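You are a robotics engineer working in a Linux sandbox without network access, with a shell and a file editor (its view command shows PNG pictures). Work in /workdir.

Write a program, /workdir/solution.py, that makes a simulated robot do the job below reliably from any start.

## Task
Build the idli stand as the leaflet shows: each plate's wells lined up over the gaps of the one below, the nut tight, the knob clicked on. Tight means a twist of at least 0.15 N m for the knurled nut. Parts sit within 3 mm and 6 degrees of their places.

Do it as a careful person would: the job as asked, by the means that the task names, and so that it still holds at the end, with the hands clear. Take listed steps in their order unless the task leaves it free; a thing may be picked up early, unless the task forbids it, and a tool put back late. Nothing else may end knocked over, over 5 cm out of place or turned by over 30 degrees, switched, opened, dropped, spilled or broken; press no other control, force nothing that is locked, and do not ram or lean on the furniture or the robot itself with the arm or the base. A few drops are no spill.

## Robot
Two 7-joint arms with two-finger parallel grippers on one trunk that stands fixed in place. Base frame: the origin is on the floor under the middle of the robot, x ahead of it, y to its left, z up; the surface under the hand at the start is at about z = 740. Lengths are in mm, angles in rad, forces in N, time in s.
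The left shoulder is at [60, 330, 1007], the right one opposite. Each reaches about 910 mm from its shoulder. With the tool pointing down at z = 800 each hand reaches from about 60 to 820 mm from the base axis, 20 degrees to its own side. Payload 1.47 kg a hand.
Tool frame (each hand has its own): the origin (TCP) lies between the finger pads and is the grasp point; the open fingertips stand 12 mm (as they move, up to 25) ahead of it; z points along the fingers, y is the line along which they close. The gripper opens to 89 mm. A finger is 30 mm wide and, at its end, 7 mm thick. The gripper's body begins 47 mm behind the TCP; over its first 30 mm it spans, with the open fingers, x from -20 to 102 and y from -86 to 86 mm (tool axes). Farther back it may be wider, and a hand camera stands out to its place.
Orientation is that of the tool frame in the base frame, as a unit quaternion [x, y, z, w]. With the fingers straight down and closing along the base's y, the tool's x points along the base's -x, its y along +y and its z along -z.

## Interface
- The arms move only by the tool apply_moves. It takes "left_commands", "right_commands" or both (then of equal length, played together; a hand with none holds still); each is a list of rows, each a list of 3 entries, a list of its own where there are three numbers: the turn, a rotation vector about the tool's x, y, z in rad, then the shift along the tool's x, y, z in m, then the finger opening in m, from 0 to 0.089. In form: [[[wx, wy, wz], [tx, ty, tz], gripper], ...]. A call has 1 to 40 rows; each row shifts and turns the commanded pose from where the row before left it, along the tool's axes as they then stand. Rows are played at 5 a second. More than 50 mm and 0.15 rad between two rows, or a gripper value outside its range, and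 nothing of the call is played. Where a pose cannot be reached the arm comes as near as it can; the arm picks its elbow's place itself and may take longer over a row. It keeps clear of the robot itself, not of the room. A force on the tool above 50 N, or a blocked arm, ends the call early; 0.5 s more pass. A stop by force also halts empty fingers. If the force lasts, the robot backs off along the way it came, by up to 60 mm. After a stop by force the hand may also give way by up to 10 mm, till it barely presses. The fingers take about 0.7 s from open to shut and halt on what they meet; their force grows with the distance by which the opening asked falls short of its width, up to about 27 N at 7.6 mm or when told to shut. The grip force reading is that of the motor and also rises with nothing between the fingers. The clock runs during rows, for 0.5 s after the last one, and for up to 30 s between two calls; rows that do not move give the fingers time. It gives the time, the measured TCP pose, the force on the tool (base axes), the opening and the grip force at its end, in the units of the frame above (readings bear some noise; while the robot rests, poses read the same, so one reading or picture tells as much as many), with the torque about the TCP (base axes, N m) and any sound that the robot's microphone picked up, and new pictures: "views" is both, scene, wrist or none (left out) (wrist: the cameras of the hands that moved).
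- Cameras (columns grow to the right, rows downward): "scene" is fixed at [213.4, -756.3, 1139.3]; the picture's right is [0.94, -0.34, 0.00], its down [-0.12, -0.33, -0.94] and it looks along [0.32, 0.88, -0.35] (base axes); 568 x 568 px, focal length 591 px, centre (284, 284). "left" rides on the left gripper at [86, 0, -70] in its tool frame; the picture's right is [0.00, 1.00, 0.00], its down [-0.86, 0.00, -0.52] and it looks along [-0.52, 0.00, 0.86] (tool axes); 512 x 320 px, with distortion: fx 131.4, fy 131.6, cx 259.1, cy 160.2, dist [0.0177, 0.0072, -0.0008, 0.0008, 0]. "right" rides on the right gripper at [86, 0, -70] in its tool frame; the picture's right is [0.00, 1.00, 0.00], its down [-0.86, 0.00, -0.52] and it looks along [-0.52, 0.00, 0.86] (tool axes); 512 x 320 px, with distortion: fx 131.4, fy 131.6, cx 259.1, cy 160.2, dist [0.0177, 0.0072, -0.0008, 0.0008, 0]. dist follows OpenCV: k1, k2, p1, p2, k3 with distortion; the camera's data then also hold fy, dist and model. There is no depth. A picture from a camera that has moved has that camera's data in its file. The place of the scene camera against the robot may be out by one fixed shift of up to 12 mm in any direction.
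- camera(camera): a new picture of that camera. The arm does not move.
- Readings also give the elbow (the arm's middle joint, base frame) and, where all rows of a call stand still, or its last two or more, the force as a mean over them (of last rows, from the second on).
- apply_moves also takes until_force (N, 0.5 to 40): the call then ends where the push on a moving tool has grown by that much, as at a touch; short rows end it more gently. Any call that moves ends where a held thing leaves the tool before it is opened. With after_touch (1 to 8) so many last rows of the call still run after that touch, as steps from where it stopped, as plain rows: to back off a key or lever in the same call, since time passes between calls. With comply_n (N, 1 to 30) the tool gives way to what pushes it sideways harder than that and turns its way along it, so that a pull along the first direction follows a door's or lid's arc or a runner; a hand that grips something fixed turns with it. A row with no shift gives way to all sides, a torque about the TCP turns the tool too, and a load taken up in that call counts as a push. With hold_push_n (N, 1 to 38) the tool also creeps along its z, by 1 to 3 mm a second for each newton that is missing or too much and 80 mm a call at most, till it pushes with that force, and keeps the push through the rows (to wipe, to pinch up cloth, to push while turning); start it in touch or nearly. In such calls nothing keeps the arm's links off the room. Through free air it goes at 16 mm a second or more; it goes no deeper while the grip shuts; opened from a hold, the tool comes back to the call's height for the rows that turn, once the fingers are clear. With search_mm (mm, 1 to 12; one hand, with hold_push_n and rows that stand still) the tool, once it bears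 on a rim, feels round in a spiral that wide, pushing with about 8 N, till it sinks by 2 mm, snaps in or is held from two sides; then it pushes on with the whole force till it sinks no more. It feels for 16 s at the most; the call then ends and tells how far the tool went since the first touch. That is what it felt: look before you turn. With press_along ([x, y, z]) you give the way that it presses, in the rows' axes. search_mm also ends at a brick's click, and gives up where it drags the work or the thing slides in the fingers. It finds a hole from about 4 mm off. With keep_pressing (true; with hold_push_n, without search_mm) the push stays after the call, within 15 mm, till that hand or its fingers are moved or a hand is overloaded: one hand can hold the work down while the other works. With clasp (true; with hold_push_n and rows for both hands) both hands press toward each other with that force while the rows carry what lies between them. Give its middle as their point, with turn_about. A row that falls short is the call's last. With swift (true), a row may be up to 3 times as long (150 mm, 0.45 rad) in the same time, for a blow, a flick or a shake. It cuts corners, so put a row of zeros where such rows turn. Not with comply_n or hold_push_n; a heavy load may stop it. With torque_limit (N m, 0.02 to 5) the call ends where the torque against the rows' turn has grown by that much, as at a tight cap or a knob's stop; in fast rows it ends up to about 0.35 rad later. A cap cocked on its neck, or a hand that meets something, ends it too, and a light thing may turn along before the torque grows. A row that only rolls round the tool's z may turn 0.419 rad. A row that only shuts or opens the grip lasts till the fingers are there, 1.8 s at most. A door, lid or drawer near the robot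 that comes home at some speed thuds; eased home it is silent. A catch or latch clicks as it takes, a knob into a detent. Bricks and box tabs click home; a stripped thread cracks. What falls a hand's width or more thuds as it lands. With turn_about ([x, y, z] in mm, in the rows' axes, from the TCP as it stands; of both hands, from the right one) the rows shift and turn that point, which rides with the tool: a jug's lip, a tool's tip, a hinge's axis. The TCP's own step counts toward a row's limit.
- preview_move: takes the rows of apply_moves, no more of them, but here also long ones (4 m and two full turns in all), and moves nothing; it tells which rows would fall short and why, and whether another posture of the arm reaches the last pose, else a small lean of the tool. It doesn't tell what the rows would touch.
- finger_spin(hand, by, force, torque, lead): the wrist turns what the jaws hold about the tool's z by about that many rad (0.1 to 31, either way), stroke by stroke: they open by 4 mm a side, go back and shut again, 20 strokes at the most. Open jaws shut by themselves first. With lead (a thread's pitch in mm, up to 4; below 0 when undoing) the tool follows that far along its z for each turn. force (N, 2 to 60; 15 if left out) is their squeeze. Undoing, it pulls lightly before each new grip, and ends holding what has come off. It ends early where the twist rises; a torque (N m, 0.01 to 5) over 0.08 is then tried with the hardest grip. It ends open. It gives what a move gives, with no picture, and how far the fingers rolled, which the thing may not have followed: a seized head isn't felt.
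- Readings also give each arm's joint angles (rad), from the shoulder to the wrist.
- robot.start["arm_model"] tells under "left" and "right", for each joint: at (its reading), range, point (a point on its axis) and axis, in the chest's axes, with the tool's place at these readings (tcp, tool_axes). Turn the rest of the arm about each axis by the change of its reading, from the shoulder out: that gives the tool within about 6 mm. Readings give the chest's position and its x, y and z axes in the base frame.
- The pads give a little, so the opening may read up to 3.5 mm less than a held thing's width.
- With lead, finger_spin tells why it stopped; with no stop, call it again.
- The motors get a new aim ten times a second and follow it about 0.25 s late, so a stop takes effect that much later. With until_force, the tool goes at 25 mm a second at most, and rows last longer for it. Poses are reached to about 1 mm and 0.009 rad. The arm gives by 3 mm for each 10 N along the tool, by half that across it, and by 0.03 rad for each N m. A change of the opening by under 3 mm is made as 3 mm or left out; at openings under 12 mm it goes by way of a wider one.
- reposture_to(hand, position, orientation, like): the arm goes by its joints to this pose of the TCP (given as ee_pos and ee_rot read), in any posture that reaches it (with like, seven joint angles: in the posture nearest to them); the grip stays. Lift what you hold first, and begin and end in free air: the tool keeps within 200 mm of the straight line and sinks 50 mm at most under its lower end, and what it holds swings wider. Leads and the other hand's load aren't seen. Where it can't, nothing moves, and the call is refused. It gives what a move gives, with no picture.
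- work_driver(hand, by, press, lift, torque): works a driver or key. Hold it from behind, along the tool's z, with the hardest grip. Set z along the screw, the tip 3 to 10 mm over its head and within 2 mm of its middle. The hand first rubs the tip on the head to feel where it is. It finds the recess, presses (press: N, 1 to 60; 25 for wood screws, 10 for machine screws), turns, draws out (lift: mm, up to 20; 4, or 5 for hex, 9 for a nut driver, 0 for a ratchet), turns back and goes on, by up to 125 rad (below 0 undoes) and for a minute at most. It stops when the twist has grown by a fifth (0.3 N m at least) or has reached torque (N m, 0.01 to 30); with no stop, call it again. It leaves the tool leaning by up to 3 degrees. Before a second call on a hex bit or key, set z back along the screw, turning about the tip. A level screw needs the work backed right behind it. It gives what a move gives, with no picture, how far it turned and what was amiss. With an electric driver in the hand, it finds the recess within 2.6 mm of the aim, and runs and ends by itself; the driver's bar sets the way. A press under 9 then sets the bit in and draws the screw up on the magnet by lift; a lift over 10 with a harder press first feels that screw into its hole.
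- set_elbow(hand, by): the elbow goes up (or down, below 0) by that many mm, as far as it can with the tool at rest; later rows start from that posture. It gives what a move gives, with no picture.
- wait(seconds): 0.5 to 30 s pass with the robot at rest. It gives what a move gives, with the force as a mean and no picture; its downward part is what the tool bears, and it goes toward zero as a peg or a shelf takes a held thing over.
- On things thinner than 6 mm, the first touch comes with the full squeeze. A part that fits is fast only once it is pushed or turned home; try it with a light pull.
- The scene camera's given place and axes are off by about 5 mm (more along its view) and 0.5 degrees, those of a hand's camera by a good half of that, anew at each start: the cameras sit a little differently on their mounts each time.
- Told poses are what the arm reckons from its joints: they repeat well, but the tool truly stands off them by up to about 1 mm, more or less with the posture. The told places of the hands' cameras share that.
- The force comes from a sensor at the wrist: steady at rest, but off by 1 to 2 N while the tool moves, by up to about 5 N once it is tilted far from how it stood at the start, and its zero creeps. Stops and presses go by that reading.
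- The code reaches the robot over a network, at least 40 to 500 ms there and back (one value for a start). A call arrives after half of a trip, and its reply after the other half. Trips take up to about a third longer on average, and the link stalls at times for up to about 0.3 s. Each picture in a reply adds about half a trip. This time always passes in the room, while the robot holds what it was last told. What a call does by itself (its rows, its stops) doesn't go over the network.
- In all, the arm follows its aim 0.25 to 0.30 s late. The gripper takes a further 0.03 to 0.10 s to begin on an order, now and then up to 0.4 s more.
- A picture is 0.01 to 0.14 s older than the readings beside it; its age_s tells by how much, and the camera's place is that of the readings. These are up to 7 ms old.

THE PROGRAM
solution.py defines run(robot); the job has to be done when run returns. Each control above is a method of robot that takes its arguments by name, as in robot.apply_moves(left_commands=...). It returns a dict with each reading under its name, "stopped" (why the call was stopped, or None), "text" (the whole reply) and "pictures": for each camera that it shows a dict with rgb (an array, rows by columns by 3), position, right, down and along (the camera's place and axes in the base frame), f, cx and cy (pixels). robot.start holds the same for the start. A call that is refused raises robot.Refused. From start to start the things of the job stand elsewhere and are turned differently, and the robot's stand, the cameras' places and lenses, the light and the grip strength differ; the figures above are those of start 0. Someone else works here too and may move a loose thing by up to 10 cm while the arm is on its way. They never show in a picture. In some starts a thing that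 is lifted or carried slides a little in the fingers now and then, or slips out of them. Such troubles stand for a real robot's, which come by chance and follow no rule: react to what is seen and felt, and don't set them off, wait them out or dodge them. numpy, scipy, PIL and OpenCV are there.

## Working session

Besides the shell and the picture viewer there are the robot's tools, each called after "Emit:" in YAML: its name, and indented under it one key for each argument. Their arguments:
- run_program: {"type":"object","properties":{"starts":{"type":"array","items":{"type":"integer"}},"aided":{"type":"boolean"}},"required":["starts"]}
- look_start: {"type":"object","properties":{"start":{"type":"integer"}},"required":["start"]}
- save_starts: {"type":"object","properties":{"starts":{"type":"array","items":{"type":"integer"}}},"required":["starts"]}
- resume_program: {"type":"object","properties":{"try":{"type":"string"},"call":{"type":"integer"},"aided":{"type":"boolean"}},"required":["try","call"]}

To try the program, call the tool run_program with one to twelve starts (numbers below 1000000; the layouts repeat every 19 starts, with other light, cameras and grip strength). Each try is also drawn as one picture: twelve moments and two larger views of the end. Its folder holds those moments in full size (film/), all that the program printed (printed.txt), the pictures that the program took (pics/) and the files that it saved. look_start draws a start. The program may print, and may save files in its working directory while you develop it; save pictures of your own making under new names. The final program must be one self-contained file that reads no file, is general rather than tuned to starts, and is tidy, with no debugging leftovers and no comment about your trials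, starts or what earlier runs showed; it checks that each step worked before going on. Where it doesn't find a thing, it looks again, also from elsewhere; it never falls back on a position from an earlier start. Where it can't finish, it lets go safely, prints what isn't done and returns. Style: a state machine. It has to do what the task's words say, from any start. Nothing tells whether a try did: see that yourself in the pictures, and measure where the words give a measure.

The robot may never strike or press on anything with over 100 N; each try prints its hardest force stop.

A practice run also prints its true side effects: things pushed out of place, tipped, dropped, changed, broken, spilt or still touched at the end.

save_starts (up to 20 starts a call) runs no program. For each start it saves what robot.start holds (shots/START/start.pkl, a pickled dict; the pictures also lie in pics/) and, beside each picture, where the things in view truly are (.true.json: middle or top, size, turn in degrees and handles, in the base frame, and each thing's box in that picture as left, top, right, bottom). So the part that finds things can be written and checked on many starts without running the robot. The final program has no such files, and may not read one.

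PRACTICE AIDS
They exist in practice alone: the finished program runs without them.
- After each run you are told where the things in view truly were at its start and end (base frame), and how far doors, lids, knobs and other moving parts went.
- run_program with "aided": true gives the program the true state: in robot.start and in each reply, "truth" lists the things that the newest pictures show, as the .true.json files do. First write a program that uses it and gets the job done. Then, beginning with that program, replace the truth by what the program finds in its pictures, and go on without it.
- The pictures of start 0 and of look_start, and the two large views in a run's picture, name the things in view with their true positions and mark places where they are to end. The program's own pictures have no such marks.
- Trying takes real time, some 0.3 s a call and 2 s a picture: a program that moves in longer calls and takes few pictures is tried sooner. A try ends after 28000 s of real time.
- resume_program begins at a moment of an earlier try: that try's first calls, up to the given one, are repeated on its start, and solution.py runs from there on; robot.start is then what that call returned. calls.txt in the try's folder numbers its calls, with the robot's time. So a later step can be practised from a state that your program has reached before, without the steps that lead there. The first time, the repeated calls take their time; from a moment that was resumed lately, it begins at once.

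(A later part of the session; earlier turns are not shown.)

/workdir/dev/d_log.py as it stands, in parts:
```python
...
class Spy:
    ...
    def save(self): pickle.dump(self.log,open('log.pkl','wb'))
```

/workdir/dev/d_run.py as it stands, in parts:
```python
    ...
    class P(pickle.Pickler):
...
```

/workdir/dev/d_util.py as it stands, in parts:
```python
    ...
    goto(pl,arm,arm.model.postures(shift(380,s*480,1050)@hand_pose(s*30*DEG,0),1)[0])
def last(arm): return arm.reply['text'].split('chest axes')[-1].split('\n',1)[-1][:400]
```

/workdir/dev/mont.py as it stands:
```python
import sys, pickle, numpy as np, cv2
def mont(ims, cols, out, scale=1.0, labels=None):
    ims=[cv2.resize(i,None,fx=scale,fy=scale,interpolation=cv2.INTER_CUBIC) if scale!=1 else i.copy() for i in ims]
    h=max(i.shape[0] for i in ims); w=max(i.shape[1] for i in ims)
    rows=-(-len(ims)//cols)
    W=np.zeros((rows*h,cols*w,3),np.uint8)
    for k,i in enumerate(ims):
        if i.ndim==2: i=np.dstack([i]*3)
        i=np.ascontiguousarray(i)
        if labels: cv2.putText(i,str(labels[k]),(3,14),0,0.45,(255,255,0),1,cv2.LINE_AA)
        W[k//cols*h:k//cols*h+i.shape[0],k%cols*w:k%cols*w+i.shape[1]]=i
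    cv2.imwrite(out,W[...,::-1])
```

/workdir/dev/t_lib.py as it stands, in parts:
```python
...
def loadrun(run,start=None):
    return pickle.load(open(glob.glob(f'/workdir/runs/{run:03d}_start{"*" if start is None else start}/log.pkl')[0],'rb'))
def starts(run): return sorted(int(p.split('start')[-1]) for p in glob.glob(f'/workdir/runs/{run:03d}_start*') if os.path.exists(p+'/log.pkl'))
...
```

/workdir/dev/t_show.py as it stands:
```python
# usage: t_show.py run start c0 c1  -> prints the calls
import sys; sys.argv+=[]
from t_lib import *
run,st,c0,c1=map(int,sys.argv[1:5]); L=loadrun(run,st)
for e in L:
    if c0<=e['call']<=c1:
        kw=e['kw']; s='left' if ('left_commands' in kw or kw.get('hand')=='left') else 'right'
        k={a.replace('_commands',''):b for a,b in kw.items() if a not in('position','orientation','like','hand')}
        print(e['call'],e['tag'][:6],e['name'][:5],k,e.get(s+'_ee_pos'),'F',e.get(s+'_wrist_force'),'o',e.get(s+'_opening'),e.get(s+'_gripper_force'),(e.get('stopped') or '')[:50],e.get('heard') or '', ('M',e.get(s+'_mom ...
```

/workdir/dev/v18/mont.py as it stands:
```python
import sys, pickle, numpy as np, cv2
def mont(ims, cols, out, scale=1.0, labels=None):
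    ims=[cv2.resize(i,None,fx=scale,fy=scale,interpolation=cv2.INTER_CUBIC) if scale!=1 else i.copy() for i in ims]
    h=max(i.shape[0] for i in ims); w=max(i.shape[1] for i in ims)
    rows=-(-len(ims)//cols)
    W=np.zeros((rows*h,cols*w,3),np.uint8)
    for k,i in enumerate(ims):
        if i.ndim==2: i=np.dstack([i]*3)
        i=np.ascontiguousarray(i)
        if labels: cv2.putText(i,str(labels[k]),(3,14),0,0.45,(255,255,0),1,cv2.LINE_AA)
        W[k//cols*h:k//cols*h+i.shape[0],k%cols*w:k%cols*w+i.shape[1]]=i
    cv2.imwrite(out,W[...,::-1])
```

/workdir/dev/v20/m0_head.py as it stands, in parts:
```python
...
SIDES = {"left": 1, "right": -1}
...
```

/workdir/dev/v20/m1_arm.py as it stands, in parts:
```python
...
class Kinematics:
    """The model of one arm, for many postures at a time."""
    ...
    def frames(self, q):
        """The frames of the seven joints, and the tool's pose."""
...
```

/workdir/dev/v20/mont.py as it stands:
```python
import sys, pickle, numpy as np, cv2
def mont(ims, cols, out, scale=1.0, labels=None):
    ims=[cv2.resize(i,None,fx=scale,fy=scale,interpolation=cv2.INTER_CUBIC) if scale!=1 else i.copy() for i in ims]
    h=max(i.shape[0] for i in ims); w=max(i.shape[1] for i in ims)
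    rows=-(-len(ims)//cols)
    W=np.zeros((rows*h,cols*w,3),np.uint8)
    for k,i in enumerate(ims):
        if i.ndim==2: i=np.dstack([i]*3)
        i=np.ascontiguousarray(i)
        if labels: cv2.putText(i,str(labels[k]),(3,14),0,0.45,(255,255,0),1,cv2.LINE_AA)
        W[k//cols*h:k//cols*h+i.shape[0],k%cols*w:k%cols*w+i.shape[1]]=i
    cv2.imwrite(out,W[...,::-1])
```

```bash
cd /workdir/dev; python3 t_show.py 25 120 474 486 | cut -c1-200; python3 - <<'E'
from t_lib import *
L=loadrun(25,120)
for e in L:
    if 476<=e['call']<=485: print(e['call'],e['right_joint angles'],e['right_ee_rot'])
print([e['text'][:400] for e in L if e['call']==482][0])
print(L[0]['arm_model']['right']['range'])
E
```

```text
474 approa repos {} [372.8, 181.9, 1029.4] F [1.9, 1.0, -1.5] o 34.1 0.0   
475 approa apply {'right': 13, 'views': 'wrist'} [458.6, 322.3, 868.2] F [1.8, 0.7, -1.6] o 34.1 0.1   
476 approa apply {'right': 6, 'views': 'wrist'} [505.8, 257.2, 868.3] F [2.0, 0.7, -1.5] o 34.1 0.0   
477 approa apply {'right': 4} [484.7, 241.3, 900.0] F [1.9, 0.7, -1.6] o 34.1 0.0   
478 approa apply {'right': 7} [485.1, 241.6, 1009.4] F [1.8, 0.8, -1.6] o 34.1 0.0   
479 approa repos {} [434.1, 233.9, 986.1] F [1.5, 0.5, -1.5] o 34.1 0.2   
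480 approa repos {} [394.0, 215.2, 993.6] F [1.6, 0.3, -1.7] o 34.1 0.0   
481 approa repos {} [358.0, 191.0, 1030.2] F [1.5, 0.1, -1.9] o 34.1 0.1   
482 approa apply {'right': 12, 'views': 'wrist'} [424.2, 305.2, 851.7] F [1.4, 0.3, -1.9] o 20.0 0.0   
483 approa apply {'right': 6, 'views': 'wrist'} [379.2, 311.9, 851.3] F [1.6, 0.4, -1.8] o 20.0 0.1   
484 approa apply {'right': 4, 'views': 'wrist'} [379.3, 311.8, 850.9] F [1.5, 0.3, -1.8] o 20.0 0.1   
485 survey apply {'right': 4} [379.3, 311.8, 851.0] F [1.4, 0.4, -1.9] o 20.0 0.1   
486 survey apply {'right': 8} [379.4, 311.8, 852.1] F [1.4, 0.2, -2.0] o 20.0 0.1   
476 [0.784, 0.707, 0.154, 1.574, -0.937, 0.297, -2.066] [-0.288, 0.896, 0.113, 0.32]
477 [0.768, 0.574, 0.182, 1.698, -0.927, 0.311, -2.063] [-0.288, 0.896, 0.113, 0.32]
478 [0.658, 0.438, 0.356, 1.627, -0.703, 0.52, -2.316] [-0.288, 0.896, 0.112, 0.319]
479 [0.96, 0.408, 0.155, 1.641, -0.777, 0.761, -1.445] [0.057, 0.946, 0.113, 0.299]
480 [1.225, 0.377, 0.0, 1.656, -0.883, 1.004, -0.562] [0.402, 0.835, 0.166, 0.337]
481 [1.546, 0.342, -0.223, 1.674, -0.951, 1.236, 0.302] [0.673, 0.579, 0.299, 0.35]
482 [1.396, 1.049, -0.201, 1.031, -0.883, 1.133, 0.311] [0.675, 0.577, 0.298, 0.351]
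483 [1.463, 1.028, -0.188, 1.063, -0.878, 1.185, 0.354] [0.675, 0.577, 0.298, 0.351]
484 [1.463, 1.03, -0.188, 1.061, -0.878, 1.185, 0.354] [0.675, 0.577, 0.298, 0.351]
485 [1.463, 1.028, -0.188, 1.061, -0.878, 1.185, 0.354] [0.675, 0.577, 0.298, 0.351]
clock: 1019.3
left_ee_pos: [379.7, 480.1, 1050.5]
left_ee_rot: [-0.26, 0.966, -0.001, 0.002]
left_wrist_force: [0.3, -0.8, -0.1]
left_mean force: [0.29, -0.89, -0.04]
left_moment: [0.12, 0.05, 0.0]
left_opening: 34.1
left_gripper_force: 0.0
left_joint angles: [0.618, -0.679, -0.778, 2.194, -0.457, 1.475, -2.606]
left_elbow: [-45.0, 450.0, 1257.9]
right_ee_pos: [424.2, 305.2, 851.7]
right_ee_rot: [
[[-3.05433, 3.05433], [-2.02458, 2.05949], [-3.05433, 3.05433], [-0.05236, 3.15905], [-3.05433, 3.05433], [-1.65806, 3.10669], [-3.05433, 3.05433]]
```

```bash
cd /workdir/dev; cat > t_moved.py <<'E'
# t_moved.py run [starts] : when boards and the stand moved
from t_lib import *
run=int(sys.argv[1])
for st in list(map(int,sys.argv[2:])) or starts(run):
    L=loadrun(run,st); last={}
    for e in L:
        for t in e.get('truth') or []:
            if 'board' in t['name'] or 'foot' in t['name'] or 'leaflet' in t['name']:
                c=np.array(t['centre'][:2]); o=last.get(t['name'])
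                if o and np.linalg.norm(c-o[0])>3.5: print(st,t['name'],'moved',c-o[0],'between',o[1],o[2],'and',e['call'],e['tag'])
                last[t['name']]=c,e['call'],e['tag']
E
python3 t_moved.py 25
```

```text
114 hood board moved [ 5. -1.] between 653 approach and 658 pinch
117 plate board moved [ 4. 24.] between 250 approach and 255 grasp
121 plate board moved [12. 17.] between 279 approach and 284 grasp
121 idli stand foot moved [4. 6.] between 370 carry and 448 survey
124 plate board moved [-6. 48.] between 372 approach and 377 grasp
125 idli stand foot moved [  7. -26.] between 395 approach and 396 approach
125 idli stand foot moved [-2. -7.] between 483 approach and 484 approach
125 idli stand foot moved [ 0. -5.] between 484 approach and 491 approach
126 idli stand leaflet moved [38. -1.] between 156 approach and 161 grasp
127 plate board moved [6. 9.] between 624 approach and 629 grasp
```

```bash
cd /workdir/dev; for a in "126 155 161" "124 371 377" "117 249 255" "125 393 397"; do echo "== $a"; python3 t_show.py 25 $a | cut -c1-190; done; python3 - <<'E'
from t_lib import *
L=loadrun(25,120)
for e in L:
    if e['call'] in(483,484,485): print(e['call'],e['text'][e['text'].find('chest axes'):][:700]); print(e['right_elbow'])
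E
```

```text
== 126 155 161
155 approa apply {'left': 6, 'views': 'wrist'} [558.0, 161.5, 871.5] F [0.3, 0.0, 0.2] o 33.7 0.0   
156 approa apply {'left': 5, 'views': 'wrist'} [598.2, 157.0, 822.5] F [0.6, -0.1, 0.2] o 33.7 0.1   
157 grasp apply {'left': 7, 'until_force': 4} [597.8, 156.9, 800.8] F [0.5, 0.0, 0.3] o 33.7 0.1   
158 grasp apply {'left': 6, 'until_force': 3} [595.6, 155.9, 793.3] F [0.7, -0.1, 0.4] o 33.7 0.0   
159 grasp apply {'left': 2} [595.6, 155.9, 793.6] F [0.6, 0.0, 1.0] o 20.0 26.0   
160 grasp apply {'left': 20} [655.6, 185.9, 803.2] F [-0.3, 0.4, -0.4] o 19.6 25.9   
161 grasp apply {'left': 6, 'views': 'wrist'} [655.8, 185.5, 848.5] F [0.6, 0.0, -1.1] o 19.6 25.9   
== 124 371 377
371 approa apply {'left': 6, 'views': 'wrist'} [652.2, 73.5, 892.3] F [-0.1, 0.1, -0.6] o 33.9 0.1   
372 approa apply {'left': 5, 'views': 'wrist'} [646.5, 111.9, 844.2] F [-0.1, -0.3, -0.7] o 33.9 0.1   
373 grasp apply {'left': 7, 'until_force': 4} [647.2, 112.1, 822.0] F [-0.1, 0.2, -0.2] o 33.9 0.1   
374 grasp apply {'left': 6, 'until_force': 3} [647.6, 105.1, 818.5] F [-0.2, 0.8, -0.5] o 33.9 0.1   
375 grasp apply {'left': 2} [647.7, 105.3, 818.6] F [-0.4, 0.7, 0.0] o 20.7 28.0   
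376 grasp apply {'left': 21} [638.5, 174.4, 828.8] F [0.2, 0.4, -0.9] o 21.3 27.7   
377 grasp apply {'left': 5, 'views': 'wrist'} [638.2, 174.8, 873.7] F [-0.3, 0.1, -1.6] o 21.3 28.2   
== 117 249 255
249 approa apply {'left': 6, 'views': 'wrist'} [631.0, 144.0, 878.4] F [0.4, -0.2, -0.5] o 34.0 0.1   
250 approa apply {'left': 5, 'views': 'wrist'} [669.7, 144.6, 831.7] F [0.2, -0.1, -0.3] o 34.0 0.1   
251 grasp apply {'left': 7, 'until_force': 4} [670.0, 143.7, 810.5] F [0.2, -0.2, 0.0] o 34.0 0.1   
252 grasp apply {'left': 6, 'until_force': 3} [669.3, 142.6, 802.5] F [0.2, 0.1, 0.2] o 34.0 0.1   
253 grasp apply {'left': 2} [669.3, 142.1, 803.3] F [0.5, -0.4, 2.1] o 20.5 27.7   
254 grasp apply {'left': 21} [700.2, 206.3, 811.4] F [0.2, -0.1, -1.4] o 19.2 27.8   
255 grasp apply {'left': 6, 'views': 'wrist'} [700.0, 206.3, 856.5] F [0.1, -0.2, -1.3] o 19.2 28.3   
== 125 393 397
393 approa repos {} [553.7, 39.3, 1027.3] F [0.2, 0.1, -0.1] o 34.0 0.0   
394 approa repos {} [487.5, 90.9, 1030.3] F [0.3, 0.0, 0.0] o 34.0 0.2   
395 approa apply {'right': 11, 'views': 'wrist'} [593.4, 194.3, 925.0] F [0.0, 0.2, 0.3] o 34.0 0.0   
396 approa apply {'right': 6, 'views': 'wrist'} [613.5, 117.5, 925.1] F [0.3, 0.0, 0.6] o 34.0 0.1   
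397 approa apply {'right': 4} [590.3, 111.3, 956.0] F [0.1, 0.1, 0.2] o 34.0 0.0   
483 chest axes: [[1.0, 0.0, 0.0], [0.0, 1.0, 0.0], [0.0, 0.0, 1.0]]
[100.0, -54.9, 1113.9]
484 chest axes: [[1.0, 0.0, 0.0], [0.0, 1.0, 0.0], [0.0, 0.0, 1.0]]
[100.0, -54.9, 1113.9]
485 chest axes: [[1.0, 0.0, 0.0], [0.0, 1.0, 0.0], [0.0, 0.0, 1.0]]
[100.0, -54.9, 1113.9]
```

```bash
cd /workdir/dev; grep -n "c15[0-9]\|c16[0-3]" -B4 ../runs/025_start126/trace.txt | cut -c1-150 | head -24; grep -n "c37[0-9]" -B3 ../runs/025_start124/trace.txt | cut -c1-150 | head -20; cat t_lib.py | head -40
```

```text
68-[2 t308 c143 cpu14] survey [515.9 113.6] h(549,-156) p(588,151) p(394,461) p(347,202) p(548,375) s(537,-282) s(577,517) s(597,250) s(552,232) n(598
69-[2 t308 c143 cpu1] choose plate left [588.3 150.5 766.6] cost 1.50 
70-     part [586.4 149.6 762.5] tilt 18 [75. 65.]
71-     part [586.3 149.6 762.4] tilt 18 [75. 65. 62.]
72:[2 t348 c156 cpu1] approach 
73-     held [ 0.  -0.  -0.2] 5.3 deg [66.]
74:[2 t360 c161 cpu0] grasp open 19.6
161-[6 t780 c358 cpu0] choose plate left [649.4  82.6 804.7] cost 1.07 
162-     part [651.6  76.5 803.1] tilt 62 [68. 65.]
163-     part [651.6  76.6 803. ] tilt 62 [68. 65. 68.]
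164:[6 t815 c372 cpu1] approach 
165-     held [-0.5  0.1 -0.6] 2.4 deg [69.]
166:[6 t827 c377 cpu0] grasp open 21.3
import sys,glob,pickle,time,os
from mont import mont
for f in ('m0_head','m1_arm','m3_view','m3_fit','m3_shape','m3_find','m2_hand','m4_plan','m5_job'):
    if os.path.exists(f+'.py'): exec(compile(open(f+'.py').read(),f+'.py','exec'))
np.set_printoptions(precision=2,suppress=True,linewidth=190)
KN={'idli plate':PLATE,'brass spacer':SPACER,'drip hood':HOOD,'knurled nut':NUT,'black lifting knob':KNOB}
def tpose(t):
    k=KN[t['name']]; h=k.length+k.hang
    return shift(*t['centre'])@turn('z',(t['yaw']-30)*DEG)@shift(0,0,k.hang-h/2)
def loadrun(run,start=None):
    return pickle.load(open(glob.glob(f'/workdir/runs/{run:03d}_start{"*" if start is None else start}/log.pkl')[0],'rb'))
def starts(run): return sorted(int(p.split('start')[-1]) for p in glob.glob(f'/workdir/runs/{run:03d}_start*') if os.path.exists(p+'/log.pkl'))
def mkview(e,c,mount):
    p=dict(e['pictures'][c]); p['rgb']=cv2.imdecode(p['rgb'],1)
    C=np.eye(4); C[:3,:3]=Rotation.from_matrix(np.transpose([p[a] for a in ('right','down','along')])).as_matrix()
    v=View(p,placed(C@np.linalg.inv(MOUNT),e[c+'_ee_pos']),mount,e[c+'_opening']); v.e=e; v.side=c; v.raw=p['rgb']; return v
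def calib(L,c):
    vs=[mkview(e,c,MOUNT) for e in L if c in e.get('pictures',{}) and e.get(c+'_opening',0)>88][:4]
    for v in vs: v.pose=MOUNT; v.open[2:-2,2:-2]=1
    o=segments(apply(np.linalg.inv(MOUNT),np.vstack([GRIPPER_EDGES,GRIPPER_EDGES*[1,-1,1]])),1.0)
    d,s=fit(lambda e:o,MOUNT,vs,[1.8,1.8,3.6,.004,.004,.004]); return MOUNT@np.linalg.inv(d)@MOUNT
def allviews(L,mounts=None):
    M=mounts or {c:calib(L,c) for c in SIDES}
    return [mkview(e,c,M[c]) for e in L for c in e.get('pictures',{}) if c!='scene' and c+'_ee_pos' in e]
def alltruth(L):
    out={}
    for e in L:
        for t in e.get('truth') or []: out[(t['name'],tuple(np.round(np.array(t['centre'])/15)))]=t
    return list(out.values())
def zoom(v,pts,centre,half,k,gamma=0.7):
    c=np.round(v.project(np.array([centre],float))[0]).astype(int)
    im=cv2.getRectSubPix(v.raw,(2*half,2*half),(float(c[0])-0.5,float(c[1])-0.5)); im=(255*(im/255.)**gamma).astype(np.uint8)
    im=cv2.resize(im,None,fx=k,fy=k,interpolation=cv2.INTER_CUBIC)
    for p in (v.project(pts) if len(pts) else []):
        q=np.round((p-c+half+0.5)*k-0.5).astype(int)
        if (q>=0).all() and (q<2*half*k).all(): im[q[1],q[0]]=(255,0,0)
    return im
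```

```bash
cd /workdir/runs/025_start120; ls film; python3 -c "
from PIL import Image
im=Image.open('film.png'); print(im.size)
w,h=im.size
im.crop((0,int(h*0.58),w,h)).resize((1000,int(1000*h*0.42/w))).save('/tmp/m.png')"
```

```text
00_0s.png
01_42s.png
02_89s.png
03_130s.png
04_189s.png
05_269s.png
06_338s.png
07_471s.png
08_646s.png
09_795s.png
10_929s.png
11_1034s.png
(1280, 1000)
```

View /tmp/m.png

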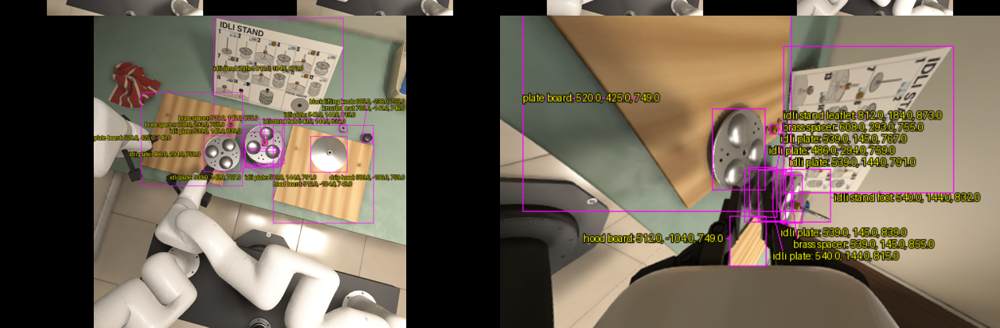

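```bash
cd /workdir/dev; cat > ../solution.py <<'E'
import numpy as np
def run(robot):
    s=robot.start; print(s['right_ee_pos'],s['right_joint angles'],s['left_joint angles'])
    from scipy.spatial.transform import Rotation as R
    M=R.from_quat(s['right_ee_rot']).as_matrix()
    for name,d in (('up',(0,0,.04)),('+x',(.04,0,0)),('-y',(0,-.04,0)),('-x',(-.04,0,0))):
        r=robot.preview_move(right_commands=[[[0,0,0],(M.T@np.array(d)).tolist(),0.02]])
        print(name,r['text'][:330])
    for by in (60,):
        try:
            r=robot.set_elbow(hand='right',by=by); print(r['right_elbow'],r['right_joint angles'],r['stopped'])
        except robot.Refused as e: print('refused',e)
    r=robot.apply_moves(right_commands=[[[0,0,0],(M.T@np.array([0,0,.02])).tolist(),0.02]]*5); print(r['right_ee_pos'],r['right_joint angles'],r['stopped'])
    try:
        r=robot.reposture_to(hand='right',position=[358.0,191.0,1030.2],orientation=[0.673,0.579,0.299,0.35],like=[1.546,0.342,-0.223,1.674,-0.951,1.236,0.302]); print(r['right_ee_pos'])
    except robot.Refused as e: print('refused',e)
E
```

```text
(no output)
```

Emit:
resume_program:
  try: "025_start120"
  call: 484

```text
start 120: the program ran to its end; ended at 1026 s after 7 calls; force stops 0; side effects: none; picture: runs/026_start120/film.png
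truly, at the start (base frame, mm): idli stand foot middle [542.0, 146.0, 832.0], turned 87.0 degrees; idli plate middle [404.0, 566.0, 758.0], turned 9.0 degrees; brass spacer middle [573.0, 585.0, 755.0], turned 9.0 degrees; idli plate middle [443.0, 339.0, 759.0], turned 165.0 degrees; brass spacer middle [608.0, 293.0, 755.0], turned -41.0 degrees; idli plate middle [597.0, 425.0, 759.0], turned 130.0 degrees; brass spacer middle [645.0, 300.0, 759.0], turned 90.0 degrees; idli plate middle [437.0, -17.0, 759.0], turned -171.0 degrees; brass spacer middle [638.0, 31.0, 755.0], turned 44.0 degrees; idli plate middle [434.0, -189.0, 759.0], turned 114.0 degrees; brass spacer middle [575.0, -231.0, 759.0], turned 89.0 degrees; drip hood middle [589.0, -106.0, 759.0], turned 89.0 degrees; knurled nut middle [705.0, -141.0, 746.0], turned -15.0 degrees; black lifting knob middle [685.0, -236.0, 755.0], turned 102.0 degrees; plate board middle [520.0, 425.0, 749.0], turned -90.0 degrees; hood board middle [512.0, -104.0, 749.0], turned -91.0 degrees
truly, at the end (base frame, mm): idli stand foot middle [540.0, 144.0, 832.0], turned 87.0 degrees; idli plate middle [486.0, 294.0, 759.0], turned 66.0 degrees; brass spacer middle [539.0, 145.0, 831.0], turned -90.0 degrees; idli plate middle [539.0, 144.0, 791.0], turned 148.0 degrees; brass spacer middle [608.0, 293.0, 755.0], turned -41.0 degrees; idli plate middle [539.0, 145.0, 839.0], turned 152.0 degrees; brass spacer middle [539.0, 145.0, 855.0], turned 83.0 degrees; idli plate middle [539.0, 145.0, 767.0], turned -151.0 degrees; brass spacer middle [540.0, 145.0, 783.0], turned 25.0 degrees; idli plate middle [540.0, 144.0, 815.0], turned 91.0 degrees; brass spacer middle [539.0, 145.0, 807.0], turned 94.0 degrees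; drip hood middle [589.0, -106.0, 759.0], turned 89.0 degrees; knurled nut middle [705.0, -141.0, 746.0], turned -15.0 degrees; black lifting knob middle [685.0, -236.0, 755.0], turned 102.0 degrees; plate board middle [520.0, 425.0, 749.0], turned -90.0 degrees; hood board middle [512.0, -104.0, 749.0], turned -91.0 degrees
[379.6, 311.9, 851.0] [1.463, 1.03, -0.188, 1.061, -0.878, 1.185, 0.354] [0.618, -0.681, -0.778, 2.194, -0.457, 1.475, -2.606]
up right hand would fall short: row 1 (row 1: the arm would meet the other arm; short by 37.0 mm and 0.0 rad; another posture of the arm reaches the last pose)
+x every row is in reach
-y every row is in reach
-x right hand would fall short: row 1 (row 1: the arm would meet the other arm; short by 40.0 mm and 0.0 rad; no clear posture reaches the last pose from here; it does with the tool turned by [0.262, 0.332, 0.297] rad about the base axes)
[100.0, -55.0, 1114.0] [1.463, 1.028, -0.188, 1.061, -0.878, 1.185, 0.354] None
[379.4, 312.0, 853.4] [1.463, 1.025, -0.188, 1.061, -0.876, 1.189, 0.351] None
[357.7, 190.5, 1030.8]
```

```bash
cd /workdir/dev; cat > t_tmp.py <<'E'
from t_lib import *
L=loadrun(25,120); S=L[0]; K={s:Kinematics(S,s) for s in SIDES}
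def chain(s,q):
    j,t=K[s].frames(np.array(q)); P=[K[s].shoulder-[0,0,250],K[s].shoulder,j[3,:3,3],j[4,:3,3],j[6,:3,3],t[:3,3]]
    return np.vstack([np.linspace(a,b,10) for a,b in zip(P,P[1:])]),P
def near(e):
    a,Pa=chain('left',e['left_joint angles']); b,Pb=chain('right',e['right_joint angles'])
    d=np.linalg.norm(a[:,None]-b,axis=2); i,j=np.unravel_index(d.argmin(),d.shape); return d.min(),i,j,Pa,Pb
for e in L:
    if e['call'] in (481,482,483,484): d,i,j,Pa,Pb=near(e); print(e['call'],d,i,j)
print(np.round(Pa),np.round(Pb))
for run in (20,25):
  for st in starts(run):
    L=loadrun(run,st); r=min(((*near(e)[:3],e['call'],e['tag']) for e in L[::2] if 'left_joint angles' in e)); print(st,'%.0f'%r[0],r[1:],end='; ')
E
python3 t_tmp.py
```

```text
481 240.2779224236709 9 39
482 179.7333857365566 9 29
483 137.63709732961962 9 29
484 137.44835617981755 9 29
[[  60.  330.  757.]
 [  60.  330. 1007.]
 [ -45.  450. 1258.]
 [ 302.  481. 1297.]
 [ 379.  481. 1200.]
 [ 380.  480. 1051.]] [[  60. -330.  757.]
 [  60. -330. 1007.]
 [ 100.  -55. 1114.]
 [ 184.  271. 1015.]
 [ 258.  331.  937.]
 [ 379.  312.  850.]]
77 223 (np.int64(39), np.int64(8), 248, 'approach'); 78 321 (np.int64(39), np.int64(49), 302, 'approach'); 79 309 (np.int64(24), np.int64(19), 214, 'approach'); 80 288 (np.int64(45), np.int64(39), 0, 'start'); 81 186 (np.int64(9), np.int64(34), 26, 'grasp'); 85 268 (np.int64(6), np.int64(39), 76, 'grasp'); 86 363 (np.int64(49), np.int64(49), 20, 'approach'); 90 331 (np.int64(45), np.int64(39), 324, 'approach'); 91 228 (np.int64(9), np.int64(49), 22, 'approach'); 92 213 (np.int64(49), np.int64(39), 108, 'approach'); 93 210 (np.int64(41), np.int64(49), 246, 'approach'); 94 255 (np.int64(49), np.int64(41), 184, 'approach'); 114 157 (np.int64(29), np.int64(8), 660, 'set_down');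 115 165 (np.int64(34), np.int64(9), 740, 'set_down'); 116 272 (np.int64(29), np.int64(21), 326, 'approach'); 117 378 (np.int64(46), np.int64(39), 0, 'start'); 118 208 (np.int64(24), np.int64(29), 466, 'approach'); 120 137 (np.int64(9), np.int64(29), 484, 'approach'); 121 188 (np.int64(49), np.int64(45), 158, 'carry'); 122 299 (np.int64(49), np.int64(49), 0, 'start'); 124 364 (np.int64(49), np.int64(49), 26, 'approach'); 125 272 (np.int64(46), np.int64(41), 166, 'carry'); 126 313 (np.int64(49), np.int64(49), 350, 'carry'); 127 313 (np.int64(49), np.int64(49), 22, 'approach'); 
```

```bash
cd /workdir/dev; awk '/c59[0-9]|c60[0-9]/{p=1} p' ../runs/025_start115/trace.txt | cut -c1-130 | head -42; echo; awk '/c29[0-9]/{p=1} p' ../runs/025_start121/trace.txt | cut -c1-150 | grep -v "held" | head -50
```

```text
[8 t1216 c602 cpu10] survey [483.7  53.1] h(529,-209) p(394,217) n(578,-85) k(579,-335)
[8 t1216 c602 cpu1] choose plate right [394.3 216.8 761.1] cost 0.88 
     part [396.6 217.1 760.7] tilt 180 [56. 52.]
[8 t1237 c608 cpu1] approach 
[8 t1237 c608 cpu1] choose plate right [396.6 217.1 755.2] cost 1.09 STAGE
     part [396.  217.9 761.5] tilt 180 [65. 57.]
     part [396.1 217.9 761.4] tilt 180 [64. 58. 56.]
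[8 t1252 c615 cpu1] approach 
     feel True [307.8 169.5 777.5] dF [-0.1  0.4  0.4]
     feel True [315.3 173.2 777.8] dF [-0.1  0.   0.1]
[8 t1263 c618 cpu0] pinch open 20.0
[8 t1263 c618 cpu1] choose plate left [396.2 217.8 755.9] cost 2.13 STAGE
     part [396.  217.  758.5] tilt 1 [74. 68.]
[8 t1282 c627 cpu0] approach 
[8 t1282 c627 cpu1] choose plate left [396.  217.1 764. ] cost 0.88 
     part [396.1 217.4 761.1] tilt 179 [77. 80.]
[8 t1296 c633 cpu0] approach 
[8 t1296 c633 cpu1] choose plate left [396.1 217.3 755.6] cost 2.20 STAGE
     part [396.1 217.1 758.6] tilt 1 [74. 66.]
[8 t1309 c639 cpu0] approach 
[8 t1309 c639 cpu1] choose plate left [396.1 217.2 764.1] cost 0.88 
     part [396.1 217.3 761.2] tilt 179 [75. 80.]
!! approach: the plate lies awkwardly
[8 t1322 c645 cpu0] recover 
     stand [483.8  53.1] yaw 74.9 75
     stand [483.8  53.1] yaw 74.9 75
     stand [ 857.  -420.7] yaw 78.7 21
[8 t1405 c696 cpu10] survey [483.8  53.1] h(530,-210) p(396,218) s(529,112) n(578,-85) k(579,-336)
[8 t1405 c696 cpu1] choose plate right [396.4 217.8 759.8] cost 0.89 
     part [398.6 217.9 760.7] tilt 179 [57. 52.]
[8 t1427 c702 cpu1] approach 
[8 t1427 c702 cpu1] choose plate left [398.5 217.9 755.2] cost 2.20 STAGE
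     part [396.  217.2 758.6] tilt 1 [74. 67.]
[8 t1443 c709 cpu0] approach 
[8 t1443 c709 cpu1] choose plate left [396.  217.2 764.1] cost 0.94 
     part [395.6 217.9 761. ] tilt 179 [57. 73.]
[8 t1456 c715 cpu0] approach 
[8 t1456 c715 cpu1] choose plate left [395.6 217.9 755.5] cost 2.11 STAGE
     part [396.2 217.2 758.8] tilt 1 [73. 67.]
[8 t1467 c720 cpu0] approach 
[8 t1467 c720 cpu1] choose plate left [396.2 217.3 764.3] cost 0.94 
     part [395.5 217.9 760.9] tilt 179 [58. 73.]

[4 t735 c297 cpu0] thread [523.  161.  917.3] 
     feel False [523.8 160.7 888.1] dF [ 0.2  0.6 -0.2]
     feel False [523.8 161.  819.5] dF [-0.5 -0.2 -0.1]
     feel True [524.3 160.8 813.4] dF [ 0.2 -0.2  1.1]
[4 t749 c301 cpu0] seat [524.3 160.7 813.4] 
     stand [524.2 161.1] yaw 44.0 74
[5 t753 c303 cpu0] release 
[5 t753 c303 cpu2] choose spacer left [644.8 302.5 755.5] cost 0.58 
     part [665.2 308.7 749.3] tilt 50 [27. 57.]
[5 t768 c308 cpu1] approach 
[5 t768 c308 cpu3] choose spacer left [629.8 574.7 755.5] cost 0.61 
     part [637.  578.4 733.1] tilt 42 [64. 16.]
!! approach: the spacer is not where it was seen
[5 t784 c313 cpu0] recover 
     stand [524.6 162.4] yaw 43.9 75
     stand [524.6 162.4] yaw 43.9 75
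[5 t866 c355 cpu4] survey [524.6 162.4] h(596,-104) p(448,522) p(443,-191) s(630,602) s(665,330) s(585,-230) k(691,-216) n(645,20)
[5 t866 c355 cpu2] choose spacer right [ 584.8 -229.9  755.5] cost 0.69 
     part [ 585.7 -228.1  751. ] tilt 0 [77. 76.]
     part [ 585.7 -227.9  751.2] tilt 0 [76. 76. 70.]
[5 t891 c363 cpu1] approach 
[5 t902 c368 cpu0] grasp open 18.8
!! INJECT spacer 143 of 138
!! carry: the spacer has left the fingers
[5 t917 c373 cpu0] recover 
[5 t927 c377 cpu0] regrip 
     feel True [524.  162.2 891. ] dF [-0.3  0.7  0.8]
     feel False [523.7 162.5 890.6] dF [-0.6 -0.7  1.8]
     feel True [523.7 162.6 890.4] dF [-0.2  1.1 -1.3]
     feel False [524.  162.5 890.8] dF [-1.  -1.8  2.8]
     feel True [523.9 162.5 890.7] dF [ 1.5  1.  -1.3]
     feel False [524.  162.5 890.3] dF [-0.4 -0.9  1.9]
     feel True [524.  162.5 890.3] dF [ 1.   0.5 -2.2]
     feel False [523.9 163.  890.5] dF [-1.6  0.   3.5]
     feel True [523.9 162.8 890.2] dF [ 0.9  1.  -2. ]
     feel False [524.5 163.  890.6] dF [-0.9 -0.7  3.6]
     feel True [524.5 163.  890.4] dF [ 0.8  0.9 -2. ]
     feel False [524.3 162.8 890.7] dF [-1.  -0.2  2.3]
     feel True [524.3 162.8 890.6] dF [ 0.7 -0.3 -1.8]
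     feel False [524.1 164.5 890.5] dF [0.1 0.1 1.5]
     feel True [524.2 164.6 890.4] dF [-0.2  0.  -1.4]
     feel False [524.8 165.8 890.6] dF [ 0.6 -0.3  1.9]
     feel True [524.9 165.7 890.4] dF [ 0.  0. -1.]
     feel False [525.4 166.8 890.2] dF [-1.3 -1.3  2.9]
     feel True [525.5 166.7 890.1] dF [ 1.5  1.2 -2.3]
!! seat: the spacer does not go down to its seat
[5 t1074 c435 cpu0] recover 
     feel True [441.5 -17.7 746.4] dF [0.2 0.2 0.4]
[5 t1087 c439 cpu0] set_down 
     stand [528.1 169.1] yaw 44.5 73
```

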